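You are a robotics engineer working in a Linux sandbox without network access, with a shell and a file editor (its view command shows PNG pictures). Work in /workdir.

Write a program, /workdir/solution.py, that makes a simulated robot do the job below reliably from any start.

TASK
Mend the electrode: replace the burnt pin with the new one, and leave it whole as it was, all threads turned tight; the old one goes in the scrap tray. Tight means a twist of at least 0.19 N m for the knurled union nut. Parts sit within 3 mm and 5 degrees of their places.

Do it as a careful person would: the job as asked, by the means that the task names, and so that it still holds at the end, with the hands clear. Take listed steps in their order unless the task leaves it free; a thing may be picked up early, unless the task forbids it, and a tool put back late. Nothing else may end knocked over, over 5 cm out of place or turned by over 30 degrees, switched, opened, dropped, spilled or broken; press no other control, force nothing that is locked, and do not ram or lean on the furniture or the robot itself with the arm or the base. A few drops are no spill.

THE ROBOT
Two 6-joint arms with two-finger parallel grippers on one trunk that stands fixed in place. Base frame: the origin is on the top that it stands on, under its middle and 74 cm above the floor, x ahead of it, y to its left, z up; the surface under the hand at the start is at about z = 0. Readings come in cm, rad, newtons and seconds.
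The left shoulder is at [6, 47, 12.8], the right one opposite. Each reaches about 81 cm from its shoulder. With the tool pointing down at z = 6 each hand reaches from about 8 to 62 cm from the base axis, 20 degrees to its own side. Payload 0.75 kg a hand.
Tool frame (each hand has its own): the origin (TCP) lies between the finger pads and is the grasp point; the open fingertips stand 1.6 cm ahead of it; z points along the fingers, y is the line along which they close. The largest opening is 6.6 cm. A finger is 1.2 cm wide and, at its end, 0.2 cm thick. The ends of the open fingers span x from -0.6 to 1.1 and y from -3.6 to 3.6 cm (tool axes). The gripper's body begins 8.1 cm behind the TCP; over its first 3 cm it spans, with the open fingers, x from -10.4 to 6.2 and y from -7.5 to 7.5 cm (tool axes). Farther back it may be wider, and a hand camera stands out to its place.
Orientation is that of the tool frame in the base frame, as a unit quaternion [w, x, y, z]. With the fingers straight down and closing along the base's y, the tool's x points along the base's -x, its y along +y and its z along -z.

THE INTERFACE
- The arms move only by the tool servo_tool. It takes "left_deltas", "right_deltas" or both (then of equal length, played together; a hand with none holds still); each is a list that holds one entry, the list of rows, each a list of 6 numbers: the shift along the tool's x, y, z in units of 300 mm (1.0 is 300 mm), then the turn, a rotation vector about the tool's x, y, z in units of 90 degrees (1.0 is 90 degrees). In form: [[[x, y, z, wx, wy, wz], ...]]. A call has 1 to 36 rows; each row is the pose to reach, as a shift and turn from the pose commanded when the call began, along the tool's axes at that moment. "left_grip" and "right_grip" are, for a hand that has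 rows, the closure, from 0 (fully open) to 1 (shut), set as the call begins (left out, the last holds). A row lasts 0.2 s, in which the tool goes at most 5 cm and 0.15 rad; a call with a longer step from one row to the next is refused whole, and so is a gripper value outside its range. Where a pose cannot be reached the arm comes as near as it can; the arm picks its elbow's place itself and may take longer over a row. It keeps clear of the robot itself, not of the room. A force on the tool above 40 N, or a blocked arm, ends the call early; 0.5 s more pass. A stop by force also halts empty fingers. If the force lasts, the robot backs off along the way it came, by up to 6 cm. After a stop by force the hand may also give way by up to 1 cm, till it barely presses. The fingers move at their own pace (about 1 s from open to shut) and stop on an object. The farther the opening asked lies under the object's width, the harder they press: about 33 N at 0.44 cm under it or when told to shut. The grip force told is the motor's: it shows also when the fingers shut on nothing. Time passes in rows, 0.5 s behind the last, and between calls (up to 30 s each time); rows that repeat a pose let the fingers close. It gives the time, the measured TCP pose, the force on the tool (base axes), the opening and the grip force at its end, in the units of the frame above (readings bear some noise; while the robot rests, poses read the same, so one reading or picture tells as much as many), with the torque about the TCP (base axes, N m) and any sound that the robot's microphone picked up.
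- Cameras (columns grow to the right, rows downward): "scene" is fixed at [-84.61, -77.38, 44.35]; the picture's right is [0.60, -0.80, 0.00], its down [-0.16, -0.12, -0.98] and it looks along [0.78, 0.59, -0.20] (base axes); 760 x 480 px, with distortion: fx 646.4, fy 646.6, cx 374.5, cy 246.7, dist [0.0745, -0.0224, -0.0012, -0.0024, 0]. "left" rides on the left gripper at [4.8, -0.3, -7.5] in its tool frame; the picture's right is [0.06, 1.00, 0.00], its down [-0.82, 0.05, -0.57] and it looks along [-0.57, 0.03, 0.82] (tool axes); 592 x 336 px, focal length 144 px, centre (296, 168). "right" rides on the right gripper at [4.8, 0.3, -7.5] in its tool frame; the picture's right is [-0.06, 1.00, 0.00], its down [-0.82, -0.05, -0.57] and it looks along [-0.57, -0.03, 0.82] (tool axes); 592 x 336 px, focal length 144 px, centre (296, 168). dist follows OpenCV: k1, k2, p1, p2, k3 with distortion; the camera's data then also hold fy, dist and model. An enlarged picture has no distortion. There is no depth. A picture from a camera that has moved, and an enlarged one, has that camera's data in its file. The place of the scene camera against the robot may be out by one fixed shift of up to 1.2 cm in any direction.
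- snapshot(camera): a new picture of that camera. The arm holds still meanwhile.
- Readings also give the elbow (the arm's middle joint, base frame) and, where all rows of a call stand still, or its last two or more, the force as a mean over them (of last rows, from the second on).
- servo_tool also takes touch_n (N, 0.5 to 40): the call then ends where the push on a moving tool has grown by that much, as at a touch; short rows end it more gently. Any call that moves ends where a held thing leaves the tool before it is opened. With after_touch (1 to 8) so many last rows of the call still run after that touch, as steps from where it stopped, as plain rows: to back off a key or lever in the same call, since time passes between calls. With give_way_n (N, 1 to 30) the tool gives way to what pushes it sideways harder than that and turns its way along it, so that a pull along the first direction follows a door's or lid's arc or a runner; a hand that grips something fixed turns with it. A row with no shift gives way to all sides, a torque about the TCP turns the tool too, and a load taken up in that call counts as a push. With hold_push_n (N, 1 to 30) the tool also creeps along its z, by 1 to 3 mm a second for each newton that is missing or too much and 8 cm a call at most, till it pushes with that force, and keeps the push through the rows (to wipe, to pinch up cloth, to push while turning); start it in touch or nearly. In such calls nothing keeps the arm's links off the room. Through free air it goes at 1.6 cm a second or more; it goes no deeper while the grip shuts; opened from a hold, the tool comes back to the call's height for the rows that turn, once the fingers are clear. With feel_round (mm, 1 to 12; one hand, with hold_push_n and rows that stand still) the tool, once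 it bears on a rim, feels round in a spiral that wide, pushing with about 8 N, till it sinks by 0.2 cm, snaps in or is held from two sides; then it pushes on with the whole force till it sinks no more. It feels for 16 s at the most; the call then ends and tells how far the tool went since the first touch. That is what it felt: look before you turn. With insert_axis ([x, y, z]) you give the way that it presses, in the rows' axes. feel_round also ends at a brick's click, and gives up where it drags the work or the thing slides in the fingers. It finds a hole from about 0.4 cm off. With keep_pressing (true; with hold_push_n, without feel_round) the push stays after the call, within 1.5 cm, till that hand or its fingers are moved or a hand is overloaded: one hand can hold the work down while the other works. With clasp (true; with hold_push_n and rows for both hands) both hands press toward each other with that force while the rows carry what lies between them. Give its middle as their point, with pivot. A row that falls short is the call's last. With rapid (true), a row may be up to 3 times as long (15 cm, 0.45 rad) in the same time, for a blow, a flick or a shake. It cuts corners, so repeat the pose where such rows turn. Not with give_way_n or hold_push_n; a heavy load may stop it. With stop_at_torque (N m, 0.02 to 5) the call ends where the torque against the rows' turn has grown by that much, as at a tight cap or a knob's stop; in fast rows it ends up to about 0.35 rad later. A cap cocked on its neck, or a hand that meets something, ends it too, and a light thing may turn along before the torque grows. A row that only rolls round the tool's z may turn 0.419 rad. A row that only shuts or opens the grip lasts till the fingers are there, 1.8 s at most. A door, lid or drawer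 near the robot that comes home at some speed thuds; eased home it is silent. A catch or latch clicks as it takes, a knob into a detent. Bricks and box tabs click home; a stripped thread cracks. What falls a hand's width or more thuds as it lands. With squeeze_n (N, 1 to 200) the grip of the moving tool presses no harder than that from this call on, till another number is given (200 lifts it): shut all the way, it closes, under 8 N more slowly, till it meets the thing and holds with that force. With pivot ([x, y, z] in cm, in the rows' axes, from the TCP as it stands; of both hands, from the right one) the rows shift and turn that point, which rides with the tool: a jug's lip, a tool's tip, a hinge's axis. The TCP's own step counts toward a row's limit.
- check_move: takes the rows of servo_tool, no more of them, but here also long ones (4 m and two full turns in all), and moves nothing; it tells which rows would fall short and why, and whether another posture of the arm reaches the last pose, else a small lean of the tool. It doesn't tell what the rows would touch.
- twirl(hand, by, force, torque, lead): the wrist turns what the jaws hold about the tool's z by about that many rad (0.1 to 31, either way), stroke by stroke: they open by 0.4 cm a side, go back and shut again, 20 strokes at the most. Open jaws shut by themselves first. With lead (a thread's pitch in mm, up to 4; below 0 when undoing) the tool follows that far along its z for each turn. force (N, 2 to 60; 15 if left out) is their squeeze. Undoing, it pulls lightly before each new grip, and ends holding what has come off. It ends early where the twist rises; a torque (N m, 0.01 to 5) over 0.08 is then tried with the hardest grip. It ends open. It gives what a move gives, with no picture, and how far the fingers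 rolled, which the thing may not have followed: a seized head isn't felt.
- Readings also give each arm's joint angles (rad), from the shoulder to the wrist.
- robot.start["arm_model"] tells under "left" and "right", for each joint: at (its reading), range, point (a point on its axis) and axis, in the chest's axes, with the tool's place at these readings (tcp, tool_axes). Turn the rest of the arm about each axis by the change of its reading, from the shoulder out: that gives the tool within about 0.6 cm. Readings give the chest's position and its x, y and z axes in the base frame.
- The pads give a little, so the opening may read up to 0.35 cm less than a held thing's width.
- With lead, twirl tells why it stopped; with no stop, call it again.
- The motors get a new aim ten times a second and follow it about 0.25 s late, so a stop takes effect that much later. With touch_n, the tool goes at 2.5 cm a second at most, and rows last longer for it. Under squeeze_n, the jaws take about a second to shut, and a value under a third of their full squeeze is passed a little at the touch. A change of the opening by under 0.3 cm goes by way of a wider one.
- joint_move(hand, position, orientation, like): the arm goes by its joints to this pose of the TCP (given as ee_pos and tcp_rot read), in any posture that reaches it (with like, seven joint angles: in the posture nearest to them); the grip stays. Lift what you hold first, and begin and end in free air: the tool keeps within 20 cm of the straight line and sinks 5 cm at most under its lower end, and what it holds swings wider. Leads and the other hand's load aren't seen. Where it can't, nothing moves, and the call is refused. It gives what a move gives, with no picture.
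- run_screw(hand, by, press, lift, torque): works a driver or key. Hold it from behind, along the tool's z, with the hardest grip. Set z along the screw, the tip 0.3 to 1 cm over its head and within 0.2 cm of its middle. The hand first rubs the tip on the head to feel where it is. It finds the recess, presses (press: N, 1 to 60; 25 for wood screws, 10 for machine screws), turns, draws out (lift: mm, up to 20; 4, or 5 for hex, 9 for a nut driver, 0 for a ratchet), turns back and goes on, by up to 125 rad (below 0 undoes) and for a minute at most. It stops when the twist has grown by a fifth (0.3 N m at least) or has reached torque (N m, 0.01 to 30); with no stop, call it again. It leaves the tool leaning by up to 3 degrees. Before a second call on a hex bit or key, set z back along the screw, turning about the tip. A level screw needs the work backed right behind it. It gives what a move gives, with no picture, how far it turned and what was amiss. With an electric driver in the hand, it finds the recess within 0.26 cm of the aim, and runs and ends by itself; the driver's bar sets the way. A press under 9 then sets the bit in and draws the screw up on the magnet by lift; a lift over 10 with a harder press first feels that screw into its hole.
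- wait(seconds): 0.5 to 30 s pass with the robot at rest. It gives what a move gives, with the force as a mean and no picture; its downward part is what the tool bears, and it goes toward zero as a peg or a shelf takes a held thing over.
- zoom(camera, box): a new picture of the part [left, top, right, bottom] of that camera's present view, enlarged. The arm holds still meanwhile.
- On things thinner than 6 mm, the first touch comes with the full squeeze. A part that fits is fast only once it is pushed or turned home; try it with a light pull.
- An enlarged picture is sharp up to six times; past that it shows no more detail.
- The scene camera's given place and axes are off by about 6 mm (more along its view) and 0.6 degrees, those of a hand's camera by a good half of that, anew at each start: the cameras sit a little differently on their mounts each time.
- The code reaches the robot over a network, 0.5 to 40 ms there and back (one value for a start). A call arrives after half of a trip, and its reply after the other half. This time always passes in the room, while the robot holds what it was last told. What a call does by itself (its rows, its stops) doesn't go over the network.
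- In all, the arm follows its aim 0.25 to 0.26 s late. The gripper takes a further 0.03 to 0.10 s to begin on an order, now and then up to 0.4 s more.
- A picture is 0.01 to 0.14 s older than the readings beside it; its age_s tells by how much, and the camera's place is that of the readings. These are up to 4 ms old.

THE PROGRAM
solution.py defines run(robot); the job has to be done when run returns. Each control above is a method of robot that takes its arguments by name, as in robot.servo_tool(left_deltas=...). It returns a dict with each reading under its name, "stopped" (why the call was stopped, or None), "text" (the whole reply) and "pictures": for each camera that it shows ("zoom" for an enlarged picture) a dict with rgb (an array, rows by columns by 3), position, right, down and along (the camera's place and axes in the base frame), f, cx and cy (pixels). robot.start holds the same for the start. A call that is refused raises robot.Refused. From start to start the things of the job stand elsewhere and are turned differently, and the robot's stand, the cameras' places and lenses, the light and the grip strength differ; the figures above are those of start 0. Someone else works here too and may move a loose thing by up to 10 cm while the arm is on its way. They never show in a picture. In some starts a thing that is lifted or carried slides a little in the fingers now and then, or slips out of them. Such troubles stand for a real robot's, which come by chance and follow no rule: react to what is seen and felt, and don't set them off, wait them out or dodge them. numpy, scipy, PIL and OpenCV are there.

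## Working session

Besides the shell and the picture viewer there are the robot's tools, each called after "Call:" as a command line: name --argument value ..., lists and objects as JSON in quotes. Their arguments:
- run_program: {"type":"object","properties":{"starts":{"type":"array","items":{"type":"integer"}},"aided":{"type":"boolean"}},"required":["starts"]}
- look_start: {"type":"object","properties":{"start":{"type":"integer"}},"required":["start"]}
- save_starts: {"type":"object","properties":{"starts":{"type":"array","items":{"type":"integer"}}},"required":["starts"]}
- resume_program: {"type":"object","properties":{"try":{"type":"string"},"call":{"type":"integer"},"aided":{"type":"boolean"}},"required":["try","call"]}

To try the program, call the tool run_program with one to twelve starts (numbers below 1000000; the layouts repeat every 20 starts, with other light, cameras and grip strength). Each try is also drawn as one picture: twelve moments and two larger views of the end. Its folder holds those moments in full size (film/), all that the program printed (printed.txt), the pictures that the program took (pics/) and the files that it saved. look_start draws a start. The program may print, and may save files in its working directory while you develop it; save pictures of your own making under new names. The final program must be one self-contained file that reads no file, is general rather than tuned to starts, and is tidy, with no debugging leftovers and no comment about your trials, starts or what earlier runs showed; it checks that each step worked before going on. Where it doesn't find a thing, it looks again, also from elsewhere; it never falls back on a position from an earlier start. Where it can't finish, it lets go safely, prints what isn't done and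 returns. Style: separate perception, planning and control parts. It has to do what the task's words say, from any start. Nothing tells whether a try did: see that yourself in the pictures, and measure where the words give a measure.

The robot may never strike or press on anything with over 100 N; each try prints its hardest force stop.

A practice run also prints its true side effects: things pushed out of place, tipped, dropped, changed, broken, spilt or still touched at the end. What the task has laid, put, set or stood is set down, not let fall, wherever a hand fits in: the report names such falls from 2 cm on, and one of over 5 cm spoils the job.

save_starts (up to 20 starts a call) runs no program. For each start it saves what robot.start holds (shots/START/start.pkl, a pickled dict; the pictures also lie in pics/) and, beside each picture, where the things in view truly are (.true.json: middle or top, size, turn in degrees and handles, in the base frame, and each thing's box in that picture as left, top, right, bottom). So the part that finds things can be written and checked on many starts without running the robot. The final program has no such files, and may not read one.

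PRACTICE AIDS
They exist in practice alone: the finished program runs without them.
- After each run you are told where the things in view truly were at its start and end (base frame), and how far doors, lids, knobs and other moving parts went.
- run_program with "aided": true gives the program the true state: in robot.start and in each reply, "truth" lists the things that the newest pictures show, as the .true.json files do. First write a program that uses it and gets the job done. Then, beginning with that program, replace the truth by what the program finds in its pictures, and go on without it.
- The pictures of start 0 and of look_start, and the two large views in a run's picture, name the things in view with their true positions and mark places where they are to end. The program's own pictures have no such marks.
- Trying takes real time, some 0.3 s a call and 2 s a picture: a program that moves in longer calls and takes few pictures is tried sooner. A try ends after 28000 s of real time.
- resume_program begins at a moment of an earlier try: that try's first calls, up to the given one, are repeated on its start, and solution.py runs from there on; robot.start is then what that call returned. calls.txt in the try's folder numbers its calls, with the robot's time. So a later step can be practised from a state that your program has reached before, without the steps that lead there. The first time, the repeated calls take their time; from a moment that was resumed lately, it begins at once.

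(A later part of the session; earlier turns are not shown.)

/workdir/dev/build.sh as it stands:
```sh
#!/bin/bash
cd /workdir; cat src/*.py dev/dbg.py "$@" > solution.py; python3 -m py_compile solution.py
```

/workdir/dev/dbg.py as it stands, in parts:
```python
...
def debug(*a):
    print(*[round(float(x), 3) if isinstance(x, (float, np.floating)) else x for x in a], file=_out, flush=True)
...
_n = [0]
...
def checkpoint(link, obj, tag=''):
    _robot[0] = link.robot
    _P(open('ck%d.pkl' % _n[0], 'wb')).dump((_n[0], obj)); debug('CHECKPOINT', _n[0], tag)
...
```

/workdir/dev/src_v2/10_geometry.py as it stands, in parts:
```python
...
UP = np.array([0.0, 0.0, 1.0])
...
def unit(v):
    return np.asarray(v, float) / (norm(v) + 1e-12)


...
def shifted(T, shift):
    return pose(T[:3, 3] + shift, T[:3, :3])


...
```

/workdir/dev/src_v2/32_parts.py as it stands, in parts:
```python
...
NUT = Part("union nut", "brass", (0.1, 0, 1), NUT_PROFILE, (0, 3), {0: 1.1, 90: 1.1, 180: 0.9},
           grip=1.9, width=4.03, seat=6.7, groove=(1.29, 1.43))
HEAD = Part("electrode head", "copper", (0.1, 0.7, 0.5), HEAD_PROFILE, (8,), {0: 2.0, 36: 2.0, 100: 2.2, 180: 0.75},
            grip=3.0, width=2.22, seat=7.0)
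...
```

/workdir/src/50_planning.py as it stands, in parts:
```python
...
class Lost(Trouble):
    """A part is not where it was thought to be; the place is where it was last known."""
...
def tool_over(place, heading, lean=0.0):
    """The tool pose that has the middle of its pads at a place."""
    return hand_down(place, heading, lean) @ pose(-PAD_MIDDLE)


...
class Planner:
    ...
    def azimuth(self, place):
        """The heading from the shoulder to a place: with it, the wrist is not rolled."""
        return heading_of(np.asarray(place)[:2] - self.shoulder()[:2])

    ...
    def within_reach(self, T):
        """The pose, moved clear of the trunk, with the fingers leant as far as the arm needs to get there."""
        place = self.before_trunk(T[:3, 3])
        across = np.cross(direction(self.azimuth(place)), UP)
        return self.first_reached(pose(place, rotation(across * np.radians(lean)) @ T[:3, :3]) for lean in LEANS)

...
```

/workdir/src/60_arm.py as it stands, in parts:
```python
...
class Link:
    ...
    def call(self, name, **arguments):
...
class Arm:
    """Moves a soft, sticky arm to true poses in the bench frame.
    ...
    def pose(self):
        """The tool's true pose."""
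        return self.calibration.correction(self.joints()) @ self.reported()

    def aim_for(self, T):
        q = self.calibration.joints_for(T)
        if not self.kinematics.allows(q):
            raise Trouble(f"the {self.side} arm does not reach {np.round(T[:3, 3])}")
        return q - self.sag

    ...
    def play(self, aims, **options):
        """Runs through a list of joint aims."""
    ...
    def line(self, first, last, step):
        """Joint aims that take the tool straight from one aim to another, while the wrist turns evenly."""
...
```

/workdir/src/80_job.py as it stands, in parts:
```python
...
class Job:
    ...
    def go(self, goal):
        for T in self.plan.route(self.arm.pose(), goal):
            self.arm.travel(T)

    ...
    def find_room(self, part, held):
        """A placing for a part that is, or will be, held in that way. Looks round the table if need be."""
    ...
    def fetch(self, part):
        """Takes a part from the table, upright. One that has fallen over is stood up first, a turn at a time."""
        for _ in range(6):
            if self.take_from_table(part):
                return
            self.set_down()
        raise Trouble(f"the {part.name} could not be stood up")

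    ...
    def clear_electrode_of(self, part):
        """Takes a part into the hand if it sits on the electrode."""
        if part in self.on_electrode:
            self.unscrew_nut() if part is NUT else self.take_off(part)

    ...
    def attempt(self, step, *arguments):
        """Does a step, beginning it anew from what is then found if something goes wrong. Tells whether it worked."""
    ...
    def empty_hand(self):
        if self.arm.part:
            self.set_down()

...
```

```bash
cd /workdir; sed -n '/no longer where/,$p' runs/059_start327/out.txt | grep -v "^  sag\|rests\|^  pic\|   check" | cut -c1-250 | head -22; echo; grep -v "^  sag\|rests\|   check" runs/060_start260/out.txt | cut -c1-200 | head -34;  grep -c "   check" runs/060_start260/out.txt; grep "^grasp" runs/060_start260/out.txt; cat dev/v6.py
```

```text
TROUBLE the union nut is no longer where it was 516.6
sight union nut (array([ -2.68, -34.33,   0.05]), 0, np.float64(0.93))
grasp [ -2.52 -33.7    1.99] turn 0.003 lean -18.0 open 6.6
placing 0 -18 0 -12.272 [  9. -21.   0.]
glide [ -2.52 -33.7    4.78] miss [-0.    0.09  0.01] [ 0.51 -0.21 -0.03]
follow union nut [ -2.72 -34.36   0.07] 0.969 0.679
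glide [ -2.56 -33.73   2.87] miss [-0.02  0.05 -0.02] [ 0.01  0.02 -0.16]
follow union nut [ -2.69 -34.31   0.06] 0.938 0.686
   [262 servo_tool] stopped in row 9 (right hand): the force on the tool passed its limit at 44 N (the readings are from after the stop); the commanded pose is now the measured one | stopped in row 9 (right hand): the force on the tool passed its lim
TROUBLE the right arm met something and stopped 534.9
sight union nut (array([ -2.68, -34.33,   0.06]), 0, np.float64(0.93))
grasp [ -3.12 -33.59   1.77] turn 42.564 lean -35.0 open 6.6
placing 0 -35 0 -11.994 [  7. -24.   0.]
glide [ -3.12 -33.59   4.61] miss [-0.01  0.07  0.04] [0.23 0.09 0.14]
follow union nut [ -2.86 -34.37   0.07] 0.992 0.677
glide [ -3.29 -33.62   2.7 ] miss [-0.04  0.12 -0.07] [ 0.05 -0.01 -0.05]
glide [ -3.29 -33.62   2.7 ] miss [ 0.05  0.11 -0.03] [0.09 0.14 0.08]
follow union nut [ -2.84 -34.35   0.04] 0.977 0.687
glide [ -3.28 -33.6    1.05] miss [-0.09  0.14  0.67] [-0.25 -0.13  0.33]
touch 0.317
glide [ -3.28 -33.6    2.09] miss [ 0.03 -0.01 -0.01] [-0.29 -0.15 -0.07]
shut 4.03

  pic 0 call 160
  pic 1 call 163
sight new pin (array([-2.58,  0.95,  0.93]), 95, np.float64(0.87))
  pic 2 call 164
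grasp [-5.37  0.33  1.96] turn 6.565 lean 24.0 open 6.6
placing 95 0 -92.064 inf None
  pic 3 call 179
placing 95 0 -92.064 -8.732 [ 33. -25.   0.]
glide [-5.37  0.33  4.75] miss [-1.22  1.14  1.86] [3.52 0.1  2.19]
TROUBLE something is in the hand's way 359.9
  pic 4 call 187
  pic 5 call 190
sight new pin (array([-2.58,  0.91,  0.92]), 95, np.float64(0.88))
  pic 6 call 191
grasp [-5.38  0.3   1.96] turn 6.299 lean 24.0 open 6.6
placing 95 0 -92.063 -8.732 [ 33. -25.   0.]
glide [-5.38  0.3   4.74] miss [-1.23  1.15  1.92] [3.59 0.24 2.14]
TROUBLE something is in the hand's way 376.1
  pic 7 call 215
  pic 8 call 218
sight new pin (array([-2.58,  0.9 ,  0.92]), 95, np.float64(0.88))
  pic 9 call 219
grasp [-5.38  0.29  1.96] turn 6.335 lean 24.0 open 6.6
placing 95 0 -92.062 -8.732 [ 33. -25.   0.]
glide [-5.38  0.29  4.74] miss [-1.27  1.13  1.82] [3.37 0.07 2.41]
TROUBLE something is in the hand's way 392.3
  pic 10 call 243
  pic 11 call 246
sight new pin (array([-2.57,  0.89,  0.93]), 95, np.float64(0.88))
  pic 12 call 247
grasp [-5.38  0.28  1.96] turn 6.186 lean 24.0 open 6.6
placing 95 0 -92.062 -8.732 [ 33. -25.   0.]
glide [-5.38  0.28  4.75] miss [-1.24  1.19  1.86] [3.62 0.07 2.31]
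TROUBLE something is in the hand's way 408.6
147
grasp [-5.37  0.33  1.96] turn 6.565 lean 24.0 open 6.6
grasp [-5.38  0.3   1.96] turn 6.299 lean 24.0 open 6.6
grasp [-5.38  0.29  1.96] turn 6.335 lean 24.0 open 6.6
grasp [-5.38  0.28  1.96] turn 6.186 lean 24.0 open 6.6
grasp [-5.37  0.31  1.96] turn 6.287 lean 24.0 open 6.6
grasp [-5.39  0.33  1.96] turn 6.399 lean 24.0 open 6.6
grasp [-5.38  0.31  1.96] turn 6.387 lean 24.0 open 6.6
grasp [-5.35  0.3   1.96] turn 6.372 lean 24.0 open 6.6
grasp [-5.39  0.28  1.96] turn 6.425 lean 24.0 open 6.6
grasp [-5.4   0.34  1.96] turn 6.476 lean 24.0 open 6.6
exec(open('/workdir/dev/lib.py').read())
run=sys.argv[1]; ims=[]
for k in map(int,sys.argv[2:]):
    p,pic=ready(run,k); print(k,pic.table)
    ims+= [pic.rgb, np.dstack([colour_mask(pic,'metal')*255,colour_mask(pic,'table')*120,pic.masked*120]).astype(np.uint8)]
    print([(b.place.round(1),round(b.area,1),round(bare_share(pic,b.place,10.),2)) for b in blobs(pic,'metal',5.0,5)])
save(ims)
```

```bash
cd /workdir
cat runs/0[2-5]*/printed.txt | grep -h "slipped" | sort | uniq -c; dev/build.sh
```

```text
     10 Trouble: the electrode head slipped out of the fingers.
     18 Trouble: the union nut slipped out of the fingers.
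```

Call:
run_program --starts '[332,333,334,335,336,337,338,339,340,343,345,348]' --aided true

```text
start 332: the program ran to its end; ended at 896 s after 427 calls; force stops 0; side effects: none; picture: runs/061_start332/film.png
truly, at the start (base frame, cm): new pin middle [8.0, -26.1, 2.9], turned 164.0 degrees; electrode head middle [23.0, 0.0, 8.4], turned -90.0 degrees; knurled union nut middle [23.0, 0.0, 7.7], turned -90.0 degrees; burnt pin middle [23.0, 0.0, 8.4], turned -90.0 degrees; scrap tray top [23.5, 22.5, 0.4], turned -87.0 degrees; leaflet middle [47.7, -12.4, 13.3], turned -82.0 degrees; pin stand middle [22.5, -16.5, 1.0], turned -90.0 degrees; scrap tray middle [23.5, 22.5, 1.5], turned -87.0 degrees
truly, at the end (base frame, cm): new pin middle [23.0, 0.0, 8.4], turned 149.0 degrees; electrode head middle [23.0, 0.0, 8.4], turned -37.0 degrees; knurled union nut middle [23.0, 0.0, 7.7], turned 45.0 degrees; burnt pin middle [23.4, 20.4, 1.1], turned 8.0 degrees; scrap tray top [23.5, 22.5, 0.4], turned -87.0 degrees; pin stand middle [22.5, -16.5, 1.0], turned -90.0 degrees; leaflet middle [47.7, -12.4, 13.3], turned -82.0 degrees; scrap tray middle [23.5, 22.5, 1.5], turned -87.0 degrees
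The union nut is tight: the wrist read 0.46 N m.
The electrode is mended.

start 333: the program ran to its end; ended at 831 s after 402 calls; force stops 0; side effects: none; picture: runs/061_start333/film.png
truly, at the start (base frame, cm): new pin middle [0.5, -21.2, 2.9], turned 60.0 degrees; electrode head middle [13.0, -10.0, 8.4], turned -90.0 degrees; knurled union nut middle [13.0, -10.0, 7.7], turned -90.0 degrees; burnt pin middle [13.0, -10.0, 8.4], turned -90.0 degrees; scrap tray top [13.5, 12.5, 0.4], turned -87.0 degrees; leaflet middle [44.1, -16.2, 13.3], turned -80.0 degrees; pin stand middle [12.5, -26.5, 1.0], turned -90.0 degrees
truly, at the end (base frame, cm): new pin middle [13.0, -10.0, 8.4], turned 38.0 degrees; electrode head middle [13.0, -10.0, 8.4], turned -88.0 degrees; knurled union nut middle [13.0, -10.0, 7.7], turned 36.0 degrees; burnt pin middle [12.6, 10.4, 1.1], turned 2.0 degrees; scrap tray top [13.5, 12.5, 0.4], turned -87.0 degrees; pin stand middle [12.5, -26.5, 1.0], turned -90.0 degrees; leaflet middle [44.1, -16.2, 13.3], turned -80.0 degrees; scrap tray middle [13.5, 12.5, 1.5], turned -87.0 degrees
The union nut is tight: the wrist read 0.46 N m.
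The electrode is mended.

start 334: the program ran to its end; ended at 853 s after 420 calls; force stops 0; side effects: none; picture: runs/061_start334/film.png
truly, at the start (base frame, cm): new pin middle [6.1, 8.6, 2.9], turned 3.0 degrees; electrode head middle [13.0, 0.0, 8.4], turned -90.0 degrees; knurled union nut middle [13.0, 0.0, 7.7], turned -90.0 degrees; burnt pin middle [13.0, 0.0, 8.4], turned -90.0 degrees; scrap tray top [13.5, 22.5, 0.4], turned -87.0 degrees; scrap tray middle [13.5, 22.5, 1.5], turned -87.0 degrees
truly, at the end (base frame, cm): new pin middle [13.0, 0.0, 8.4], turned 25.0 degrees; electrode head middle [13.0, 0.0, 8.4], turned -67.0 degrees; knurled union nut middle [13.0, 0.0, 7.7], turned 47.0 degrees; burnt pin middle [13.2, 20.5, 1.1], turned 20.0 degrees; scrap tray top [13.5, 22.5, 0.4], turned -87.0 degrees; pin stand middle [12.5, -16.5, 1.0], turned -90.0 degrees; scrap tray middle [13.5, 22.5, 1.5], turned -87.0 degrees; leaflet middle [47.1, -10.6, 13.3], turned -79.0 degrees
The union nut is tight: the wrist read 0.85 N m.
The electrode is mended.

start 335: the program ran to its end; ended at 783 s after 389 calls; force stops 0; side effects: none; picture: runs/061_start335/film.png
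truly, at the start (base frame, cm): new pin middle [22.8, -15.7, 2.9], turned -69.0 degrees; electrode head middle [13.0, -10.0, 8.4], turned -90.0 degrees; knurled union nut middle [13.0, -10.0, 7.7], turned -90.0 degrees; burnt pin middle [13.0, -10.0, 8.4], turned -90.0 degrees; pin stand middle [12.5, -26.5, 1.0], turned -90.0 degrees; leaflet middle [45.8, -6.7, 13.3], turned -100.0 degrees
truly, at the end (base frame, cm): new pin middle [13.0, -10.0, 8.4], turned -51.0 degrees; electrode head middle [13.0, -10.0, 8.4], turned -92.0 degrees; knurled union nut middle [13.0, -10.0, 7.7], turned -123.0 degrees; burnt pin middle [13.3, 10.9, 1.1], turned 19.0 degrees; scrap tray top [13.5, 12.5, 0.4], turned -87.0 degrees; pin stand middle [12.5, -26.5, 1.0], turned -90.0 degrees; scrap tray middle [13.5, 12.5, 1.5], turned -87.0 degrees; leaflet middle [45.8, -6.7, 13.3], turned -100.0 degrees
The union nut is tight: the wrist read 0.60 N m.
The electrode is mended.

start 336: the program ran to its end; ended at 841 s after 398 calls; force stops 0; side effects: none; picture: runs/061_start336/film.png
truly, at the start (base frame, cm): new pin middle [16.7, -21.4, 2.9], turned -110.0 degrees; electrode head middle [23.0, 0.0, 8.4], turned -90.0 degrees; knurled union nut middle [23.0, 0.0, 7.7], turned -90.0 degrees; burnt pin middle [23.0, 0.0, 8.4], turned -90.0 degrees; scrap tray top [23.5, 22.5, 0.4], turned -87.0 degrees; leaflet middle [46.8, 2.0, 13.3], turned -98.0 degrees; scrap tray middle [23.5, 22.5, 1.5], turned -87.0 degrees; pin stand middle [22.5, -16.5, 1.0], turned -90.0 degrees
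truly, at the end (base frame, cm): new pin middle [23.0, 0.0, 8.4], turned -106.0 degrees; electrode head middle [23.0, 0.0, 8.4], turned -73.0 degrees; knurled union nut middle [23.0, 0.0, 7.7], turned 55.0 degrees; burnt pin middle [23.4, 20.6, 1.1], turned 45.0 degrees; scrap tray top [23.5, 22.5, 0.4], turned -87.0 degrees; leaflet middle [46.8, 2.0, 13.3], turned -98.0 degrees; pin stand middle [22.5, -16.5, 1.0], turned -90.0 degrees; scrap tray middle [23.5, 22.5, 1.5], turned -87.0 degrees
The union nut is tight: the wrist read 0.66 N m.
The electrode is mended.

start 337: the program ran to its end; ended at 803 s after 388 calls; force stops 0; side effects: none; picture: runs/061_start337/film.png
truly, at the start (base frame, cm): new pin middle [21.6, -35.2, 2.9], turned -66.0 degrees; electrode head middle [23.0, -10.0, 8.4], turned -90.0 degrees; knurled union nut middle [23.0, -10.0, 7.7], turned -90.0 degrees; burnt pin middle [23.0, -10.0, 8.4], turned -90.0 degrees; scrap tray top [23.5, 12.5, 0.4], turned -87.0 degrees; pin stand middle [22.5, -26.5, 1.0], turned -90.0 degrees; leaflet middle [48.4, -11.4, 13.3], turned -69.0 degrees
truly, at the end (base frame, cm): new pin middle [23.0, -10.0, 8.4], turned -34.0 degrees; electrode head middle [23.0, -10.0, 8.4], turned -18.0 degrees; knurled union nut middle [23.0, -10.0, 7.7], turned 51.0 degrees; burnt pin middle [23.5, 10.6, 1.1], turned 154.0 degrees; scrap tray top [23.5, 12.5, 0.4], turned -87.0 degrees; pin stand middle [22.5, -26.5, 1.0], turned -90.0 degrees; leaflet middle [48.4, -11.4, 13.3], turned -69.0 degrees; scrap tray middle [23.5, 12.5, 1.5], turned -87.0 degrees
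The union nut is tight: the wrist read 0.46 N m.
The electrode is mended.

start 338: the program ran to its end; ended at 838 s after 407 calls; force stops 0; side effects: none; picture: runs/061_start338/film.png
truly, at the start (base frame, cm): new pin middle [19.6, -0.1, 2.9], turned -140.0 degrees; electrode head middle [13.0, -10.0, 8.4], turned -90.0 degrees; knurled union nut middle [13.0, -10.0, 7.7], turned -90.0 degrees; burnt pin middle [13.0, -10.0, 8.4], turned -90.0 degrees; leaflet middle [44.3, -14.1, 13.3], turned -92.0 degrees; pin stand middle [12.5, -26.5, 1.0], turned -90.0 degrees
truly, at the end (base frame, cm): new pin middle [13.0, -10.0, 8.4], turned -135.0 degrees; electrode head middle [13.0, -10.0, 8.4], turned -53.0 degrees; knurled union nut middle [13.0, -10.0, 7.7], turned 60.0 degrees; burnt pin middle [12.9, 10.5, 1.1], turned -5.0 degrees; scrap tray top [13.5, 12.5, 0.4], turned -87.0 degrees; pin stand middle [12.5, -26.5, 1.0], turned -90.0 degrees; leaflet middle [44.3, -14.1, 13.3], turned -92.0 degrees; scrap tray middle [13.5, 12.5, 1.5], turned -87.0 degrees
The union nut is tight: the wrist read 0.60 N m.
The electrode is mended.

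start 339: the program ran to its end; ended at 877 s after 438 calls; force stops 0; side effects: none; picture: runs/061_start339/film.png
truly, at the start (base frame, cm): new pin middle [12.6, -20.3, 2.9], turned -71.0 degrees; electrode head middle [28.0, -5.0, 8.4], turned -90.0 degrees; knurled union nut middle [28.0, -5.0, 7.7], turned -90.0 degrees; burnt pin middle [28.0, -5.0, 8.4], turned -90.0 degrees; scrap tray top [28.5, 17.5, 0.4], turned -87.0 degrees; scrap tray middle [28.5, 17.5, 1.5], turned -87.0 degrees; pin stand middle [27.5, -21.5, 1.0], turned -90.0 degrees; leaflet middle [52.3, -14.3, 13.3], turned -85.0 degrees
truly, at the end (base frame, cm): new pin middle [28.0, -5.0, 8.4], turned -83.0 degrees; electrode head middle [28.0, -5.0, 8.4], turned -73.0 degrees; knurled union nut middle [28.0, -5.0, 7.7], turned 46.0 degrees; burnt pin middle [28.1, 15.4, 1.1], turned 29.0 degrees; scrap tray top [28.5, 17.5, 0.4], turned -87.0 degrees; pin stand middle [27.5, -21.5, 1.0], turned -90.0 degrees; leaflet middle [52.3, -14.3, 13.3], turned -85.0 degrees; scrap tray middle [28.5, 17.5, 1.5], turned -87.0 degrees
Trouble: the union nut slipped out of the fingers.
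Trouble: the union nut is no longer where it was.
Trouble: the union nut slipped out of the fingers.
The union nut is tight: the wrist read 0.47 N m.
The electrode is mended.

start 340: the program ran to its end; ended at 781 s after 375 calls; force stops 0; side effects: none; picture: runs/061_start340/film.png
truly, at the start (base frame, cm): new pin middle [18.1, -18.8, 2.9], turned -78.0 degrees; electrode head middle [8.0, -10.0, 8.4], turned -90.0 degrees; knurled union nut middle [8.0, -10.0, 7.7], turned -90.0 degrees; burnt pin middle [8.0, -10.0, 8.4], turned -90.0 degrees; scrap tray top [8.5, 12.5, 0.4], turned -87.0 degrees; pin stand middle [7.5, -26.5, 1.0], turned -90.0 degrees
truly, at the end (base frame, cm): new pin middle [8.0, -10.0, 8.4], turned -178.0 degrees; electrode head middle [8.0, -10.0, 8.4], turned -57.0 degrees; knurled union nut middle [8.0, -10.0, 7.7], turned 40.0 degrees; burnt pin middle [8.3, 10.5, 1.1], turned 17.0 degrees; scrap tray top [8.5, 12.5, 0.4], turned -87.0 degrees; pin stand middle [7.5, -26.5, 1.0], turned -90.0 degrees; leaflet middle [33.1, -1.4, 13.3], turned -91.0 degrees; scrap tray middle [8.5, 12.5, 1.5], turned -87.0 degrees
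The union nut is tight: the wrist read 0.76 N m.
The electrode is mended.

start 343: the program ran to its end; ended at 808 s after 401 calls; force stops 0; side effects: none; picture: runs/061_start343/film.png
truly, at the start (base frame, cm): new pin middle [8.2, -33.5, 2.9], turned -41.0 degrees; electrode head middle [8.0, -10.0, 8.4], turned -90.0 degrees; knurled union nut middle [8.0, -10.0, 7.7], turned -90.0 degrees; burnt pin middle [8.0, -10.0, 8.4], turned -90.0 degrees; pin stand middle [7.5, -26.5, 1.0], turned -90.0 degrees
truly, at the end (base frame, cm): new pin middle [8.0, -10.0, 8.4], turned -35.0 degrees; electrode head middle [8.0, -10.0, 8.4], turned -44.0 degrees; knurled union nut middle [8.0, -10.0, 7.7], turned 16.0 degrees; burnt pin middle [8.0, 10.4, 1.1], turned 4.0 degrees; scrap tray top [8.5, 12.5, 0.4], turned -87.0 degrees; pin stand middle [7.5, -26.5, 1.0], turned -90.0 degrees; scrap tray middle [8.5, 12.5, 1.5], turned -87.0 degrees; leaflet middle [42.8, 0.2, 13.3], turned -91.0 degrees
Trouble: the union nut is no longer where it was.
The union nut is tight: the wrist read 0.56 N m.
The electrode is mended.

start 345: the program ran to its end; ended at 771 s after 370 calls; force stops 0; side effects: none; picture: runs/061_start345/film.png
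truly, at the start (base frame, cm): new pin middle [1.6, -22.3, 2.9], turned -176.0 degrees; electrode head middle [8.0, -10.0, 8.4], turned -90.0 degrees; knurled union nut middle [8.0, -10.0, 7.7], turned -90.0 degrees; burnt pin middle [8.0, -10.0, 8.4], turned -90.0 degrees; leaflet middle [38.1, -13.9, 13.3], turned -107.0 degrees; pin stand middle [7.5, -26.5, 1.0], turned -90.0 degrees
truly, at the end (base frame, cm): new pin middle [8.0, -10.0, 8.4], turned 167.0 degrees; electrode head middle [8.0, -10.0, 8.4], turned -22.0 degrees; knurled union nut middle [8.0, -10.0, 7.7], turned 41.0 degrees; burnt pin middle [7.6, 10.6, 1.1], turned 4.0 degrees; scrap tray top [8.5, 12.5, 0.4], turned -87.0 degrees; pin stand middle [7.5, -26.5, 1.0], turned -90.0 degrees; leaflet middle [38.1, -13.9, 13.3], turned -107.0 degrees; scrap tray middle [8.5, 12.5, 1.5], turned -87.0 degrees
The union nut is tight: the wrist read 0.83 N m.
The electrode is mended.

start 348: the program ran to its end; ended at 785 s after 380 calls; force stops 0; side effects: none; picture: runs/061_start348/film.png
truly, at the start (base frame, cm): new pin middle [11.5, -4.1, 2.9], turned 36.0 degrees; electrode head middle [23.0, -10.0, 8.4], turned -90.0 degrees; knurled union nut middle [23.0, -10.0, 7.7], turned -90.0 degrees; burnt pin middle [23.0, -10.0, 8.4], turned -90.0 degrees; scrap tray top [23.5, 12.5, 0.4], turned -87.0 degrees; scrap tray middle [23.5, 12.5, 1.5], turned -87.0 degrees; pin stand middle [22.5, -26.5, 1.0], turned -90.0 degrees; leaflet middle [48.9, -14.7, 13.3], turned -105.0 degrees
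truly, at the end (base frame, cm): new pin middle [23.0, -10.0, 8.4], turned 20.0 degrees; electrode head middle [23.0, -10.0, 8.4], turned -51.0 degrees; knurled union nut middle [23.0, -10.0, 7.7], turned 19.0 degrees; burnt pin middle [23.0, 10.6, 1.1], turned 8.0 degrees; scrap tray top [23.5, 12.5, 0.4], turned -87.0 degrees; pin stand middle [22.5, -26.5, 1.0], turned -90.0 degrees; leaflet middle [48.9, -14.7, 13.3], turned -105.0 degrees; scrap tray middle [23.5, 12.5, 1.5], turned -87.0 degrees
Trouble: the union nut slipped out of the fingers.
The union nut is tight: the wrist read 0.67 N m.
The electrode is mended.
```

```bash
cd /workdir
grep -l "crack" runs/*/out.txt | head; cat dev/y4.py; grep -h -B6 "TROUBLE.*slipped" runs/061_start339/out.txt runs/061_start348/out.txt runs/055_start325/out.txt | cut -c1-120 | grep -v pic | tail -30
```

```text
def run(robot):
    job = Job(robot); arm, eye, plan = job.arm, job.eye, job.plan
    rng = np.random.default_rng(int(abs(robot.start['right_joint angles'][1]) * 1e6) + int(robot.start['pictures']['scene']['rgb'].sum()))
    for s in (job.park_idle_arm, job.find_welder, job.calibrate): s()
    names = {NUT: 'knurled union nut', HEAD: 'electrode head', BURNT_PIN: 'burnt pin', NEW_PIN: 'new pin'}
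    for part in (NUT, HEAD, BURNT_PIN, NEW_PIN):
        try:
            job.clear_electrode_of(part)
            if not arm.part: job.fetch(part)
            place = rng.uniform(1, 6.5) * direction(rng.uniform(-180, 60) if part is not BURNT_PIN else rng.uniform(0, 180))
            job.go(plan.within_reach(tool_over(place + rng.uniform(15.5, 17) * UP, plan.azimuth(place))))
            arm.open()
            drop = Lost("let go", part, arm.pose()[:3, 3])
        except Lost as t:
            debug('TROUBLE', t); drop = t
        except Trouble as t:
            debug('TROUBLE', t); print('setup', t); break
        job.link.call('wait', seconds=2)
        job.look_after(drop)
        checkpoint(job.link, job, 'dropped ' + part.name)
        job.go(plan.view(AXIS, 26)); eye.overview(); b = truth(job.link, names[part])
        c = b and np.array(b['centre']) - np.round(arm.calibration.bench()[:3, 3] * (1, 1, 0) / 5 - (0.6, 0, 0)) * 5 - (3, 0, 0)
        debug('DROP', part.name, drop.place, c, b and b['tilt'], part in job.on_electrode)
        if b and norm(c[:2]) < 9.5 and (c[2] > 1.6 or on_welder(c)):
            eye.picture(c, 12)
            job.go(plan.close_view(c, back=1)); eye.picture(c, 12); eye.picture()
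        if b and norm(c[:2]) < 2 and c[2] > 6.5: break
    job.attempt(job.withdraw)
glide [ 0.04  0.19 14.7 ] miss [ 0.07 -0.12  0.18] [-0.07 -0.07 -0.2 ]
placing 0 0 0 -13.14 [-12.   0.   0.]
held union nut 0.723 0.73 [0.  0.  0.2]
   [90 servo_tool] stopped in row 7 (right hand): the held thing left the tool; the commanded pose is now the measured o
TROUBLE the union nut slipped out of the fingers 226.0
--
follow union nut [-13.4   10.23  -0.15] 0.755 0.789
glide [-13.37  10.43   1.9 ] miss [0.03 0.08 0.38] [0.32 0.08 0.01]
shut 4.03
glide [-13.37  10.43   3.4 ] miss [-0.04 -0.41 -0.69] [-1.29  0.23 -0.05]
   [287 servo_tool] stopped in row 8 (right hand): the held thing left the tool; the commanded pose is now the measured 
TROUBLE the union nut slipped out of the fingers 559.5
--
glide [-0.04  0.17 14.66] miss [ 0.05 -0.    0.11] [ 0.05 -0.15 -0.03]
placing 0 0 0 -12.932 [-10. -10.   0.]
held union nut 0.761 0.687 [0.  0.  0.2]
   [92 servo_tool] stopped in row 7 (right hand): the held thing left the tool; the commanded pose is now the measured o
TROUBLE the union nut slipped out of the fingers 230.4
--
glide [ 0.02  0.2  10.  ] miss [-0.02 -0.05 -0.05] [-0.25  0.17  0.05]
  sag [-2.99 13.61 16.31  9.11  0.04 -6.71]
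shut 2.28
glide [ 0.04  0.15 10.76] miss [ 0.01  0.09 -0.09] [-0.08  0.03 -0.11]
glide [ 0.04  0.15 11.56] miss [ 0.02 -0.15 -0.18] [-0.33  0.08 -0.05]
glide [ 0.04  0.15 11.56] miss [0.07 0.08 0.02] [ 0.23 -0.17  0.27]
TROUBLE the electrode head slipped out of the fingers 275.1
```

```bash
cd /workdir; cat > dev/z6.py <<'E'
def run(robot):
    job = Job(robot); arm, eye, plan = job.arm, job.eye, job.plan
    rng = np.random.default_rng(int(robot.start['pictures']['scene']['rgb'].sum()))
    for s in (job.park_idle_arm, job.find_welder, job.calibrate): job.attempt(s)
    names = {NUT: 'knurled union nut', HEAD: 'electrode head'}
    results = []
    def get(part):
        job.clear_electrode_of(part)
        if arm.part and part in getattr(job, 'bad', ()): job.empty_hand()
        if not arm.part: job.fetch(part)
    for part, count in ((NUT, 4), (HEAD, 3)):
        if not job.attempt(get, part): results.append('setup-failed'); continue
        for k in range(count):
            try:
                placing = job.find_room(part, arm.held)
                share = rng.uniform(0.15, 1.5)
                place = placing.place * min(share, 1); z = 16.5 if share < 1 else 16.5 - (share - 1) * 20
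                job.go(plan.within_reach(tool_over(place + z * UP, plan.azimuth(place))))
                onward = plan.within_reach(shifted(arm.pose(), unit(placing.place) * rng.choice([-3, 3]) * (share < 1)))
                arm.part = None
                arm.play((arm.line(arm.aim, arm.aim_for(onward), 2.0) + [arm.aim_for(onward)] * 4), right_grip=0.0)
                drop = Lost("let go", part, place + z * UP)
            except Lost as t: drop = t
            except Trouble as t: results.append('setup:' + str(t)); break
            job.link.call('wait', seconds=1.5)
            job.drop = (part, drop.place)
            checkpoint(job.link, job, 'dropped ' + part.name)
            pending = [drop]; t0 = job.link.readings['time']; n0 = _n[0]
            def recover(part):
                if pending: raise pending.pop()
                job.clear_electrode_of(part); job.empty_hand(); job.fetch(part)
            ok = job.attempt(recover, part)
            debug('RESULT', part.name, ok, 'from', drop.place, 'call', n0, 'took', round(job.link.readings['time'] - t0))
            results.append('%s%s' % (part.name.split()[1][0], '%d' % (job.link.readings['time'] - t0) if ok else '-FAIL@%d' % n0))
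            if not ok: break
        job.attempt(job.empty_hand)
    job.attempt(job.withdraw)
    _print('RESULTS', *results)
_print = print
def print(*a): pass
E
dev/build.sh dev/z6.py
```

```text
(no output)
```

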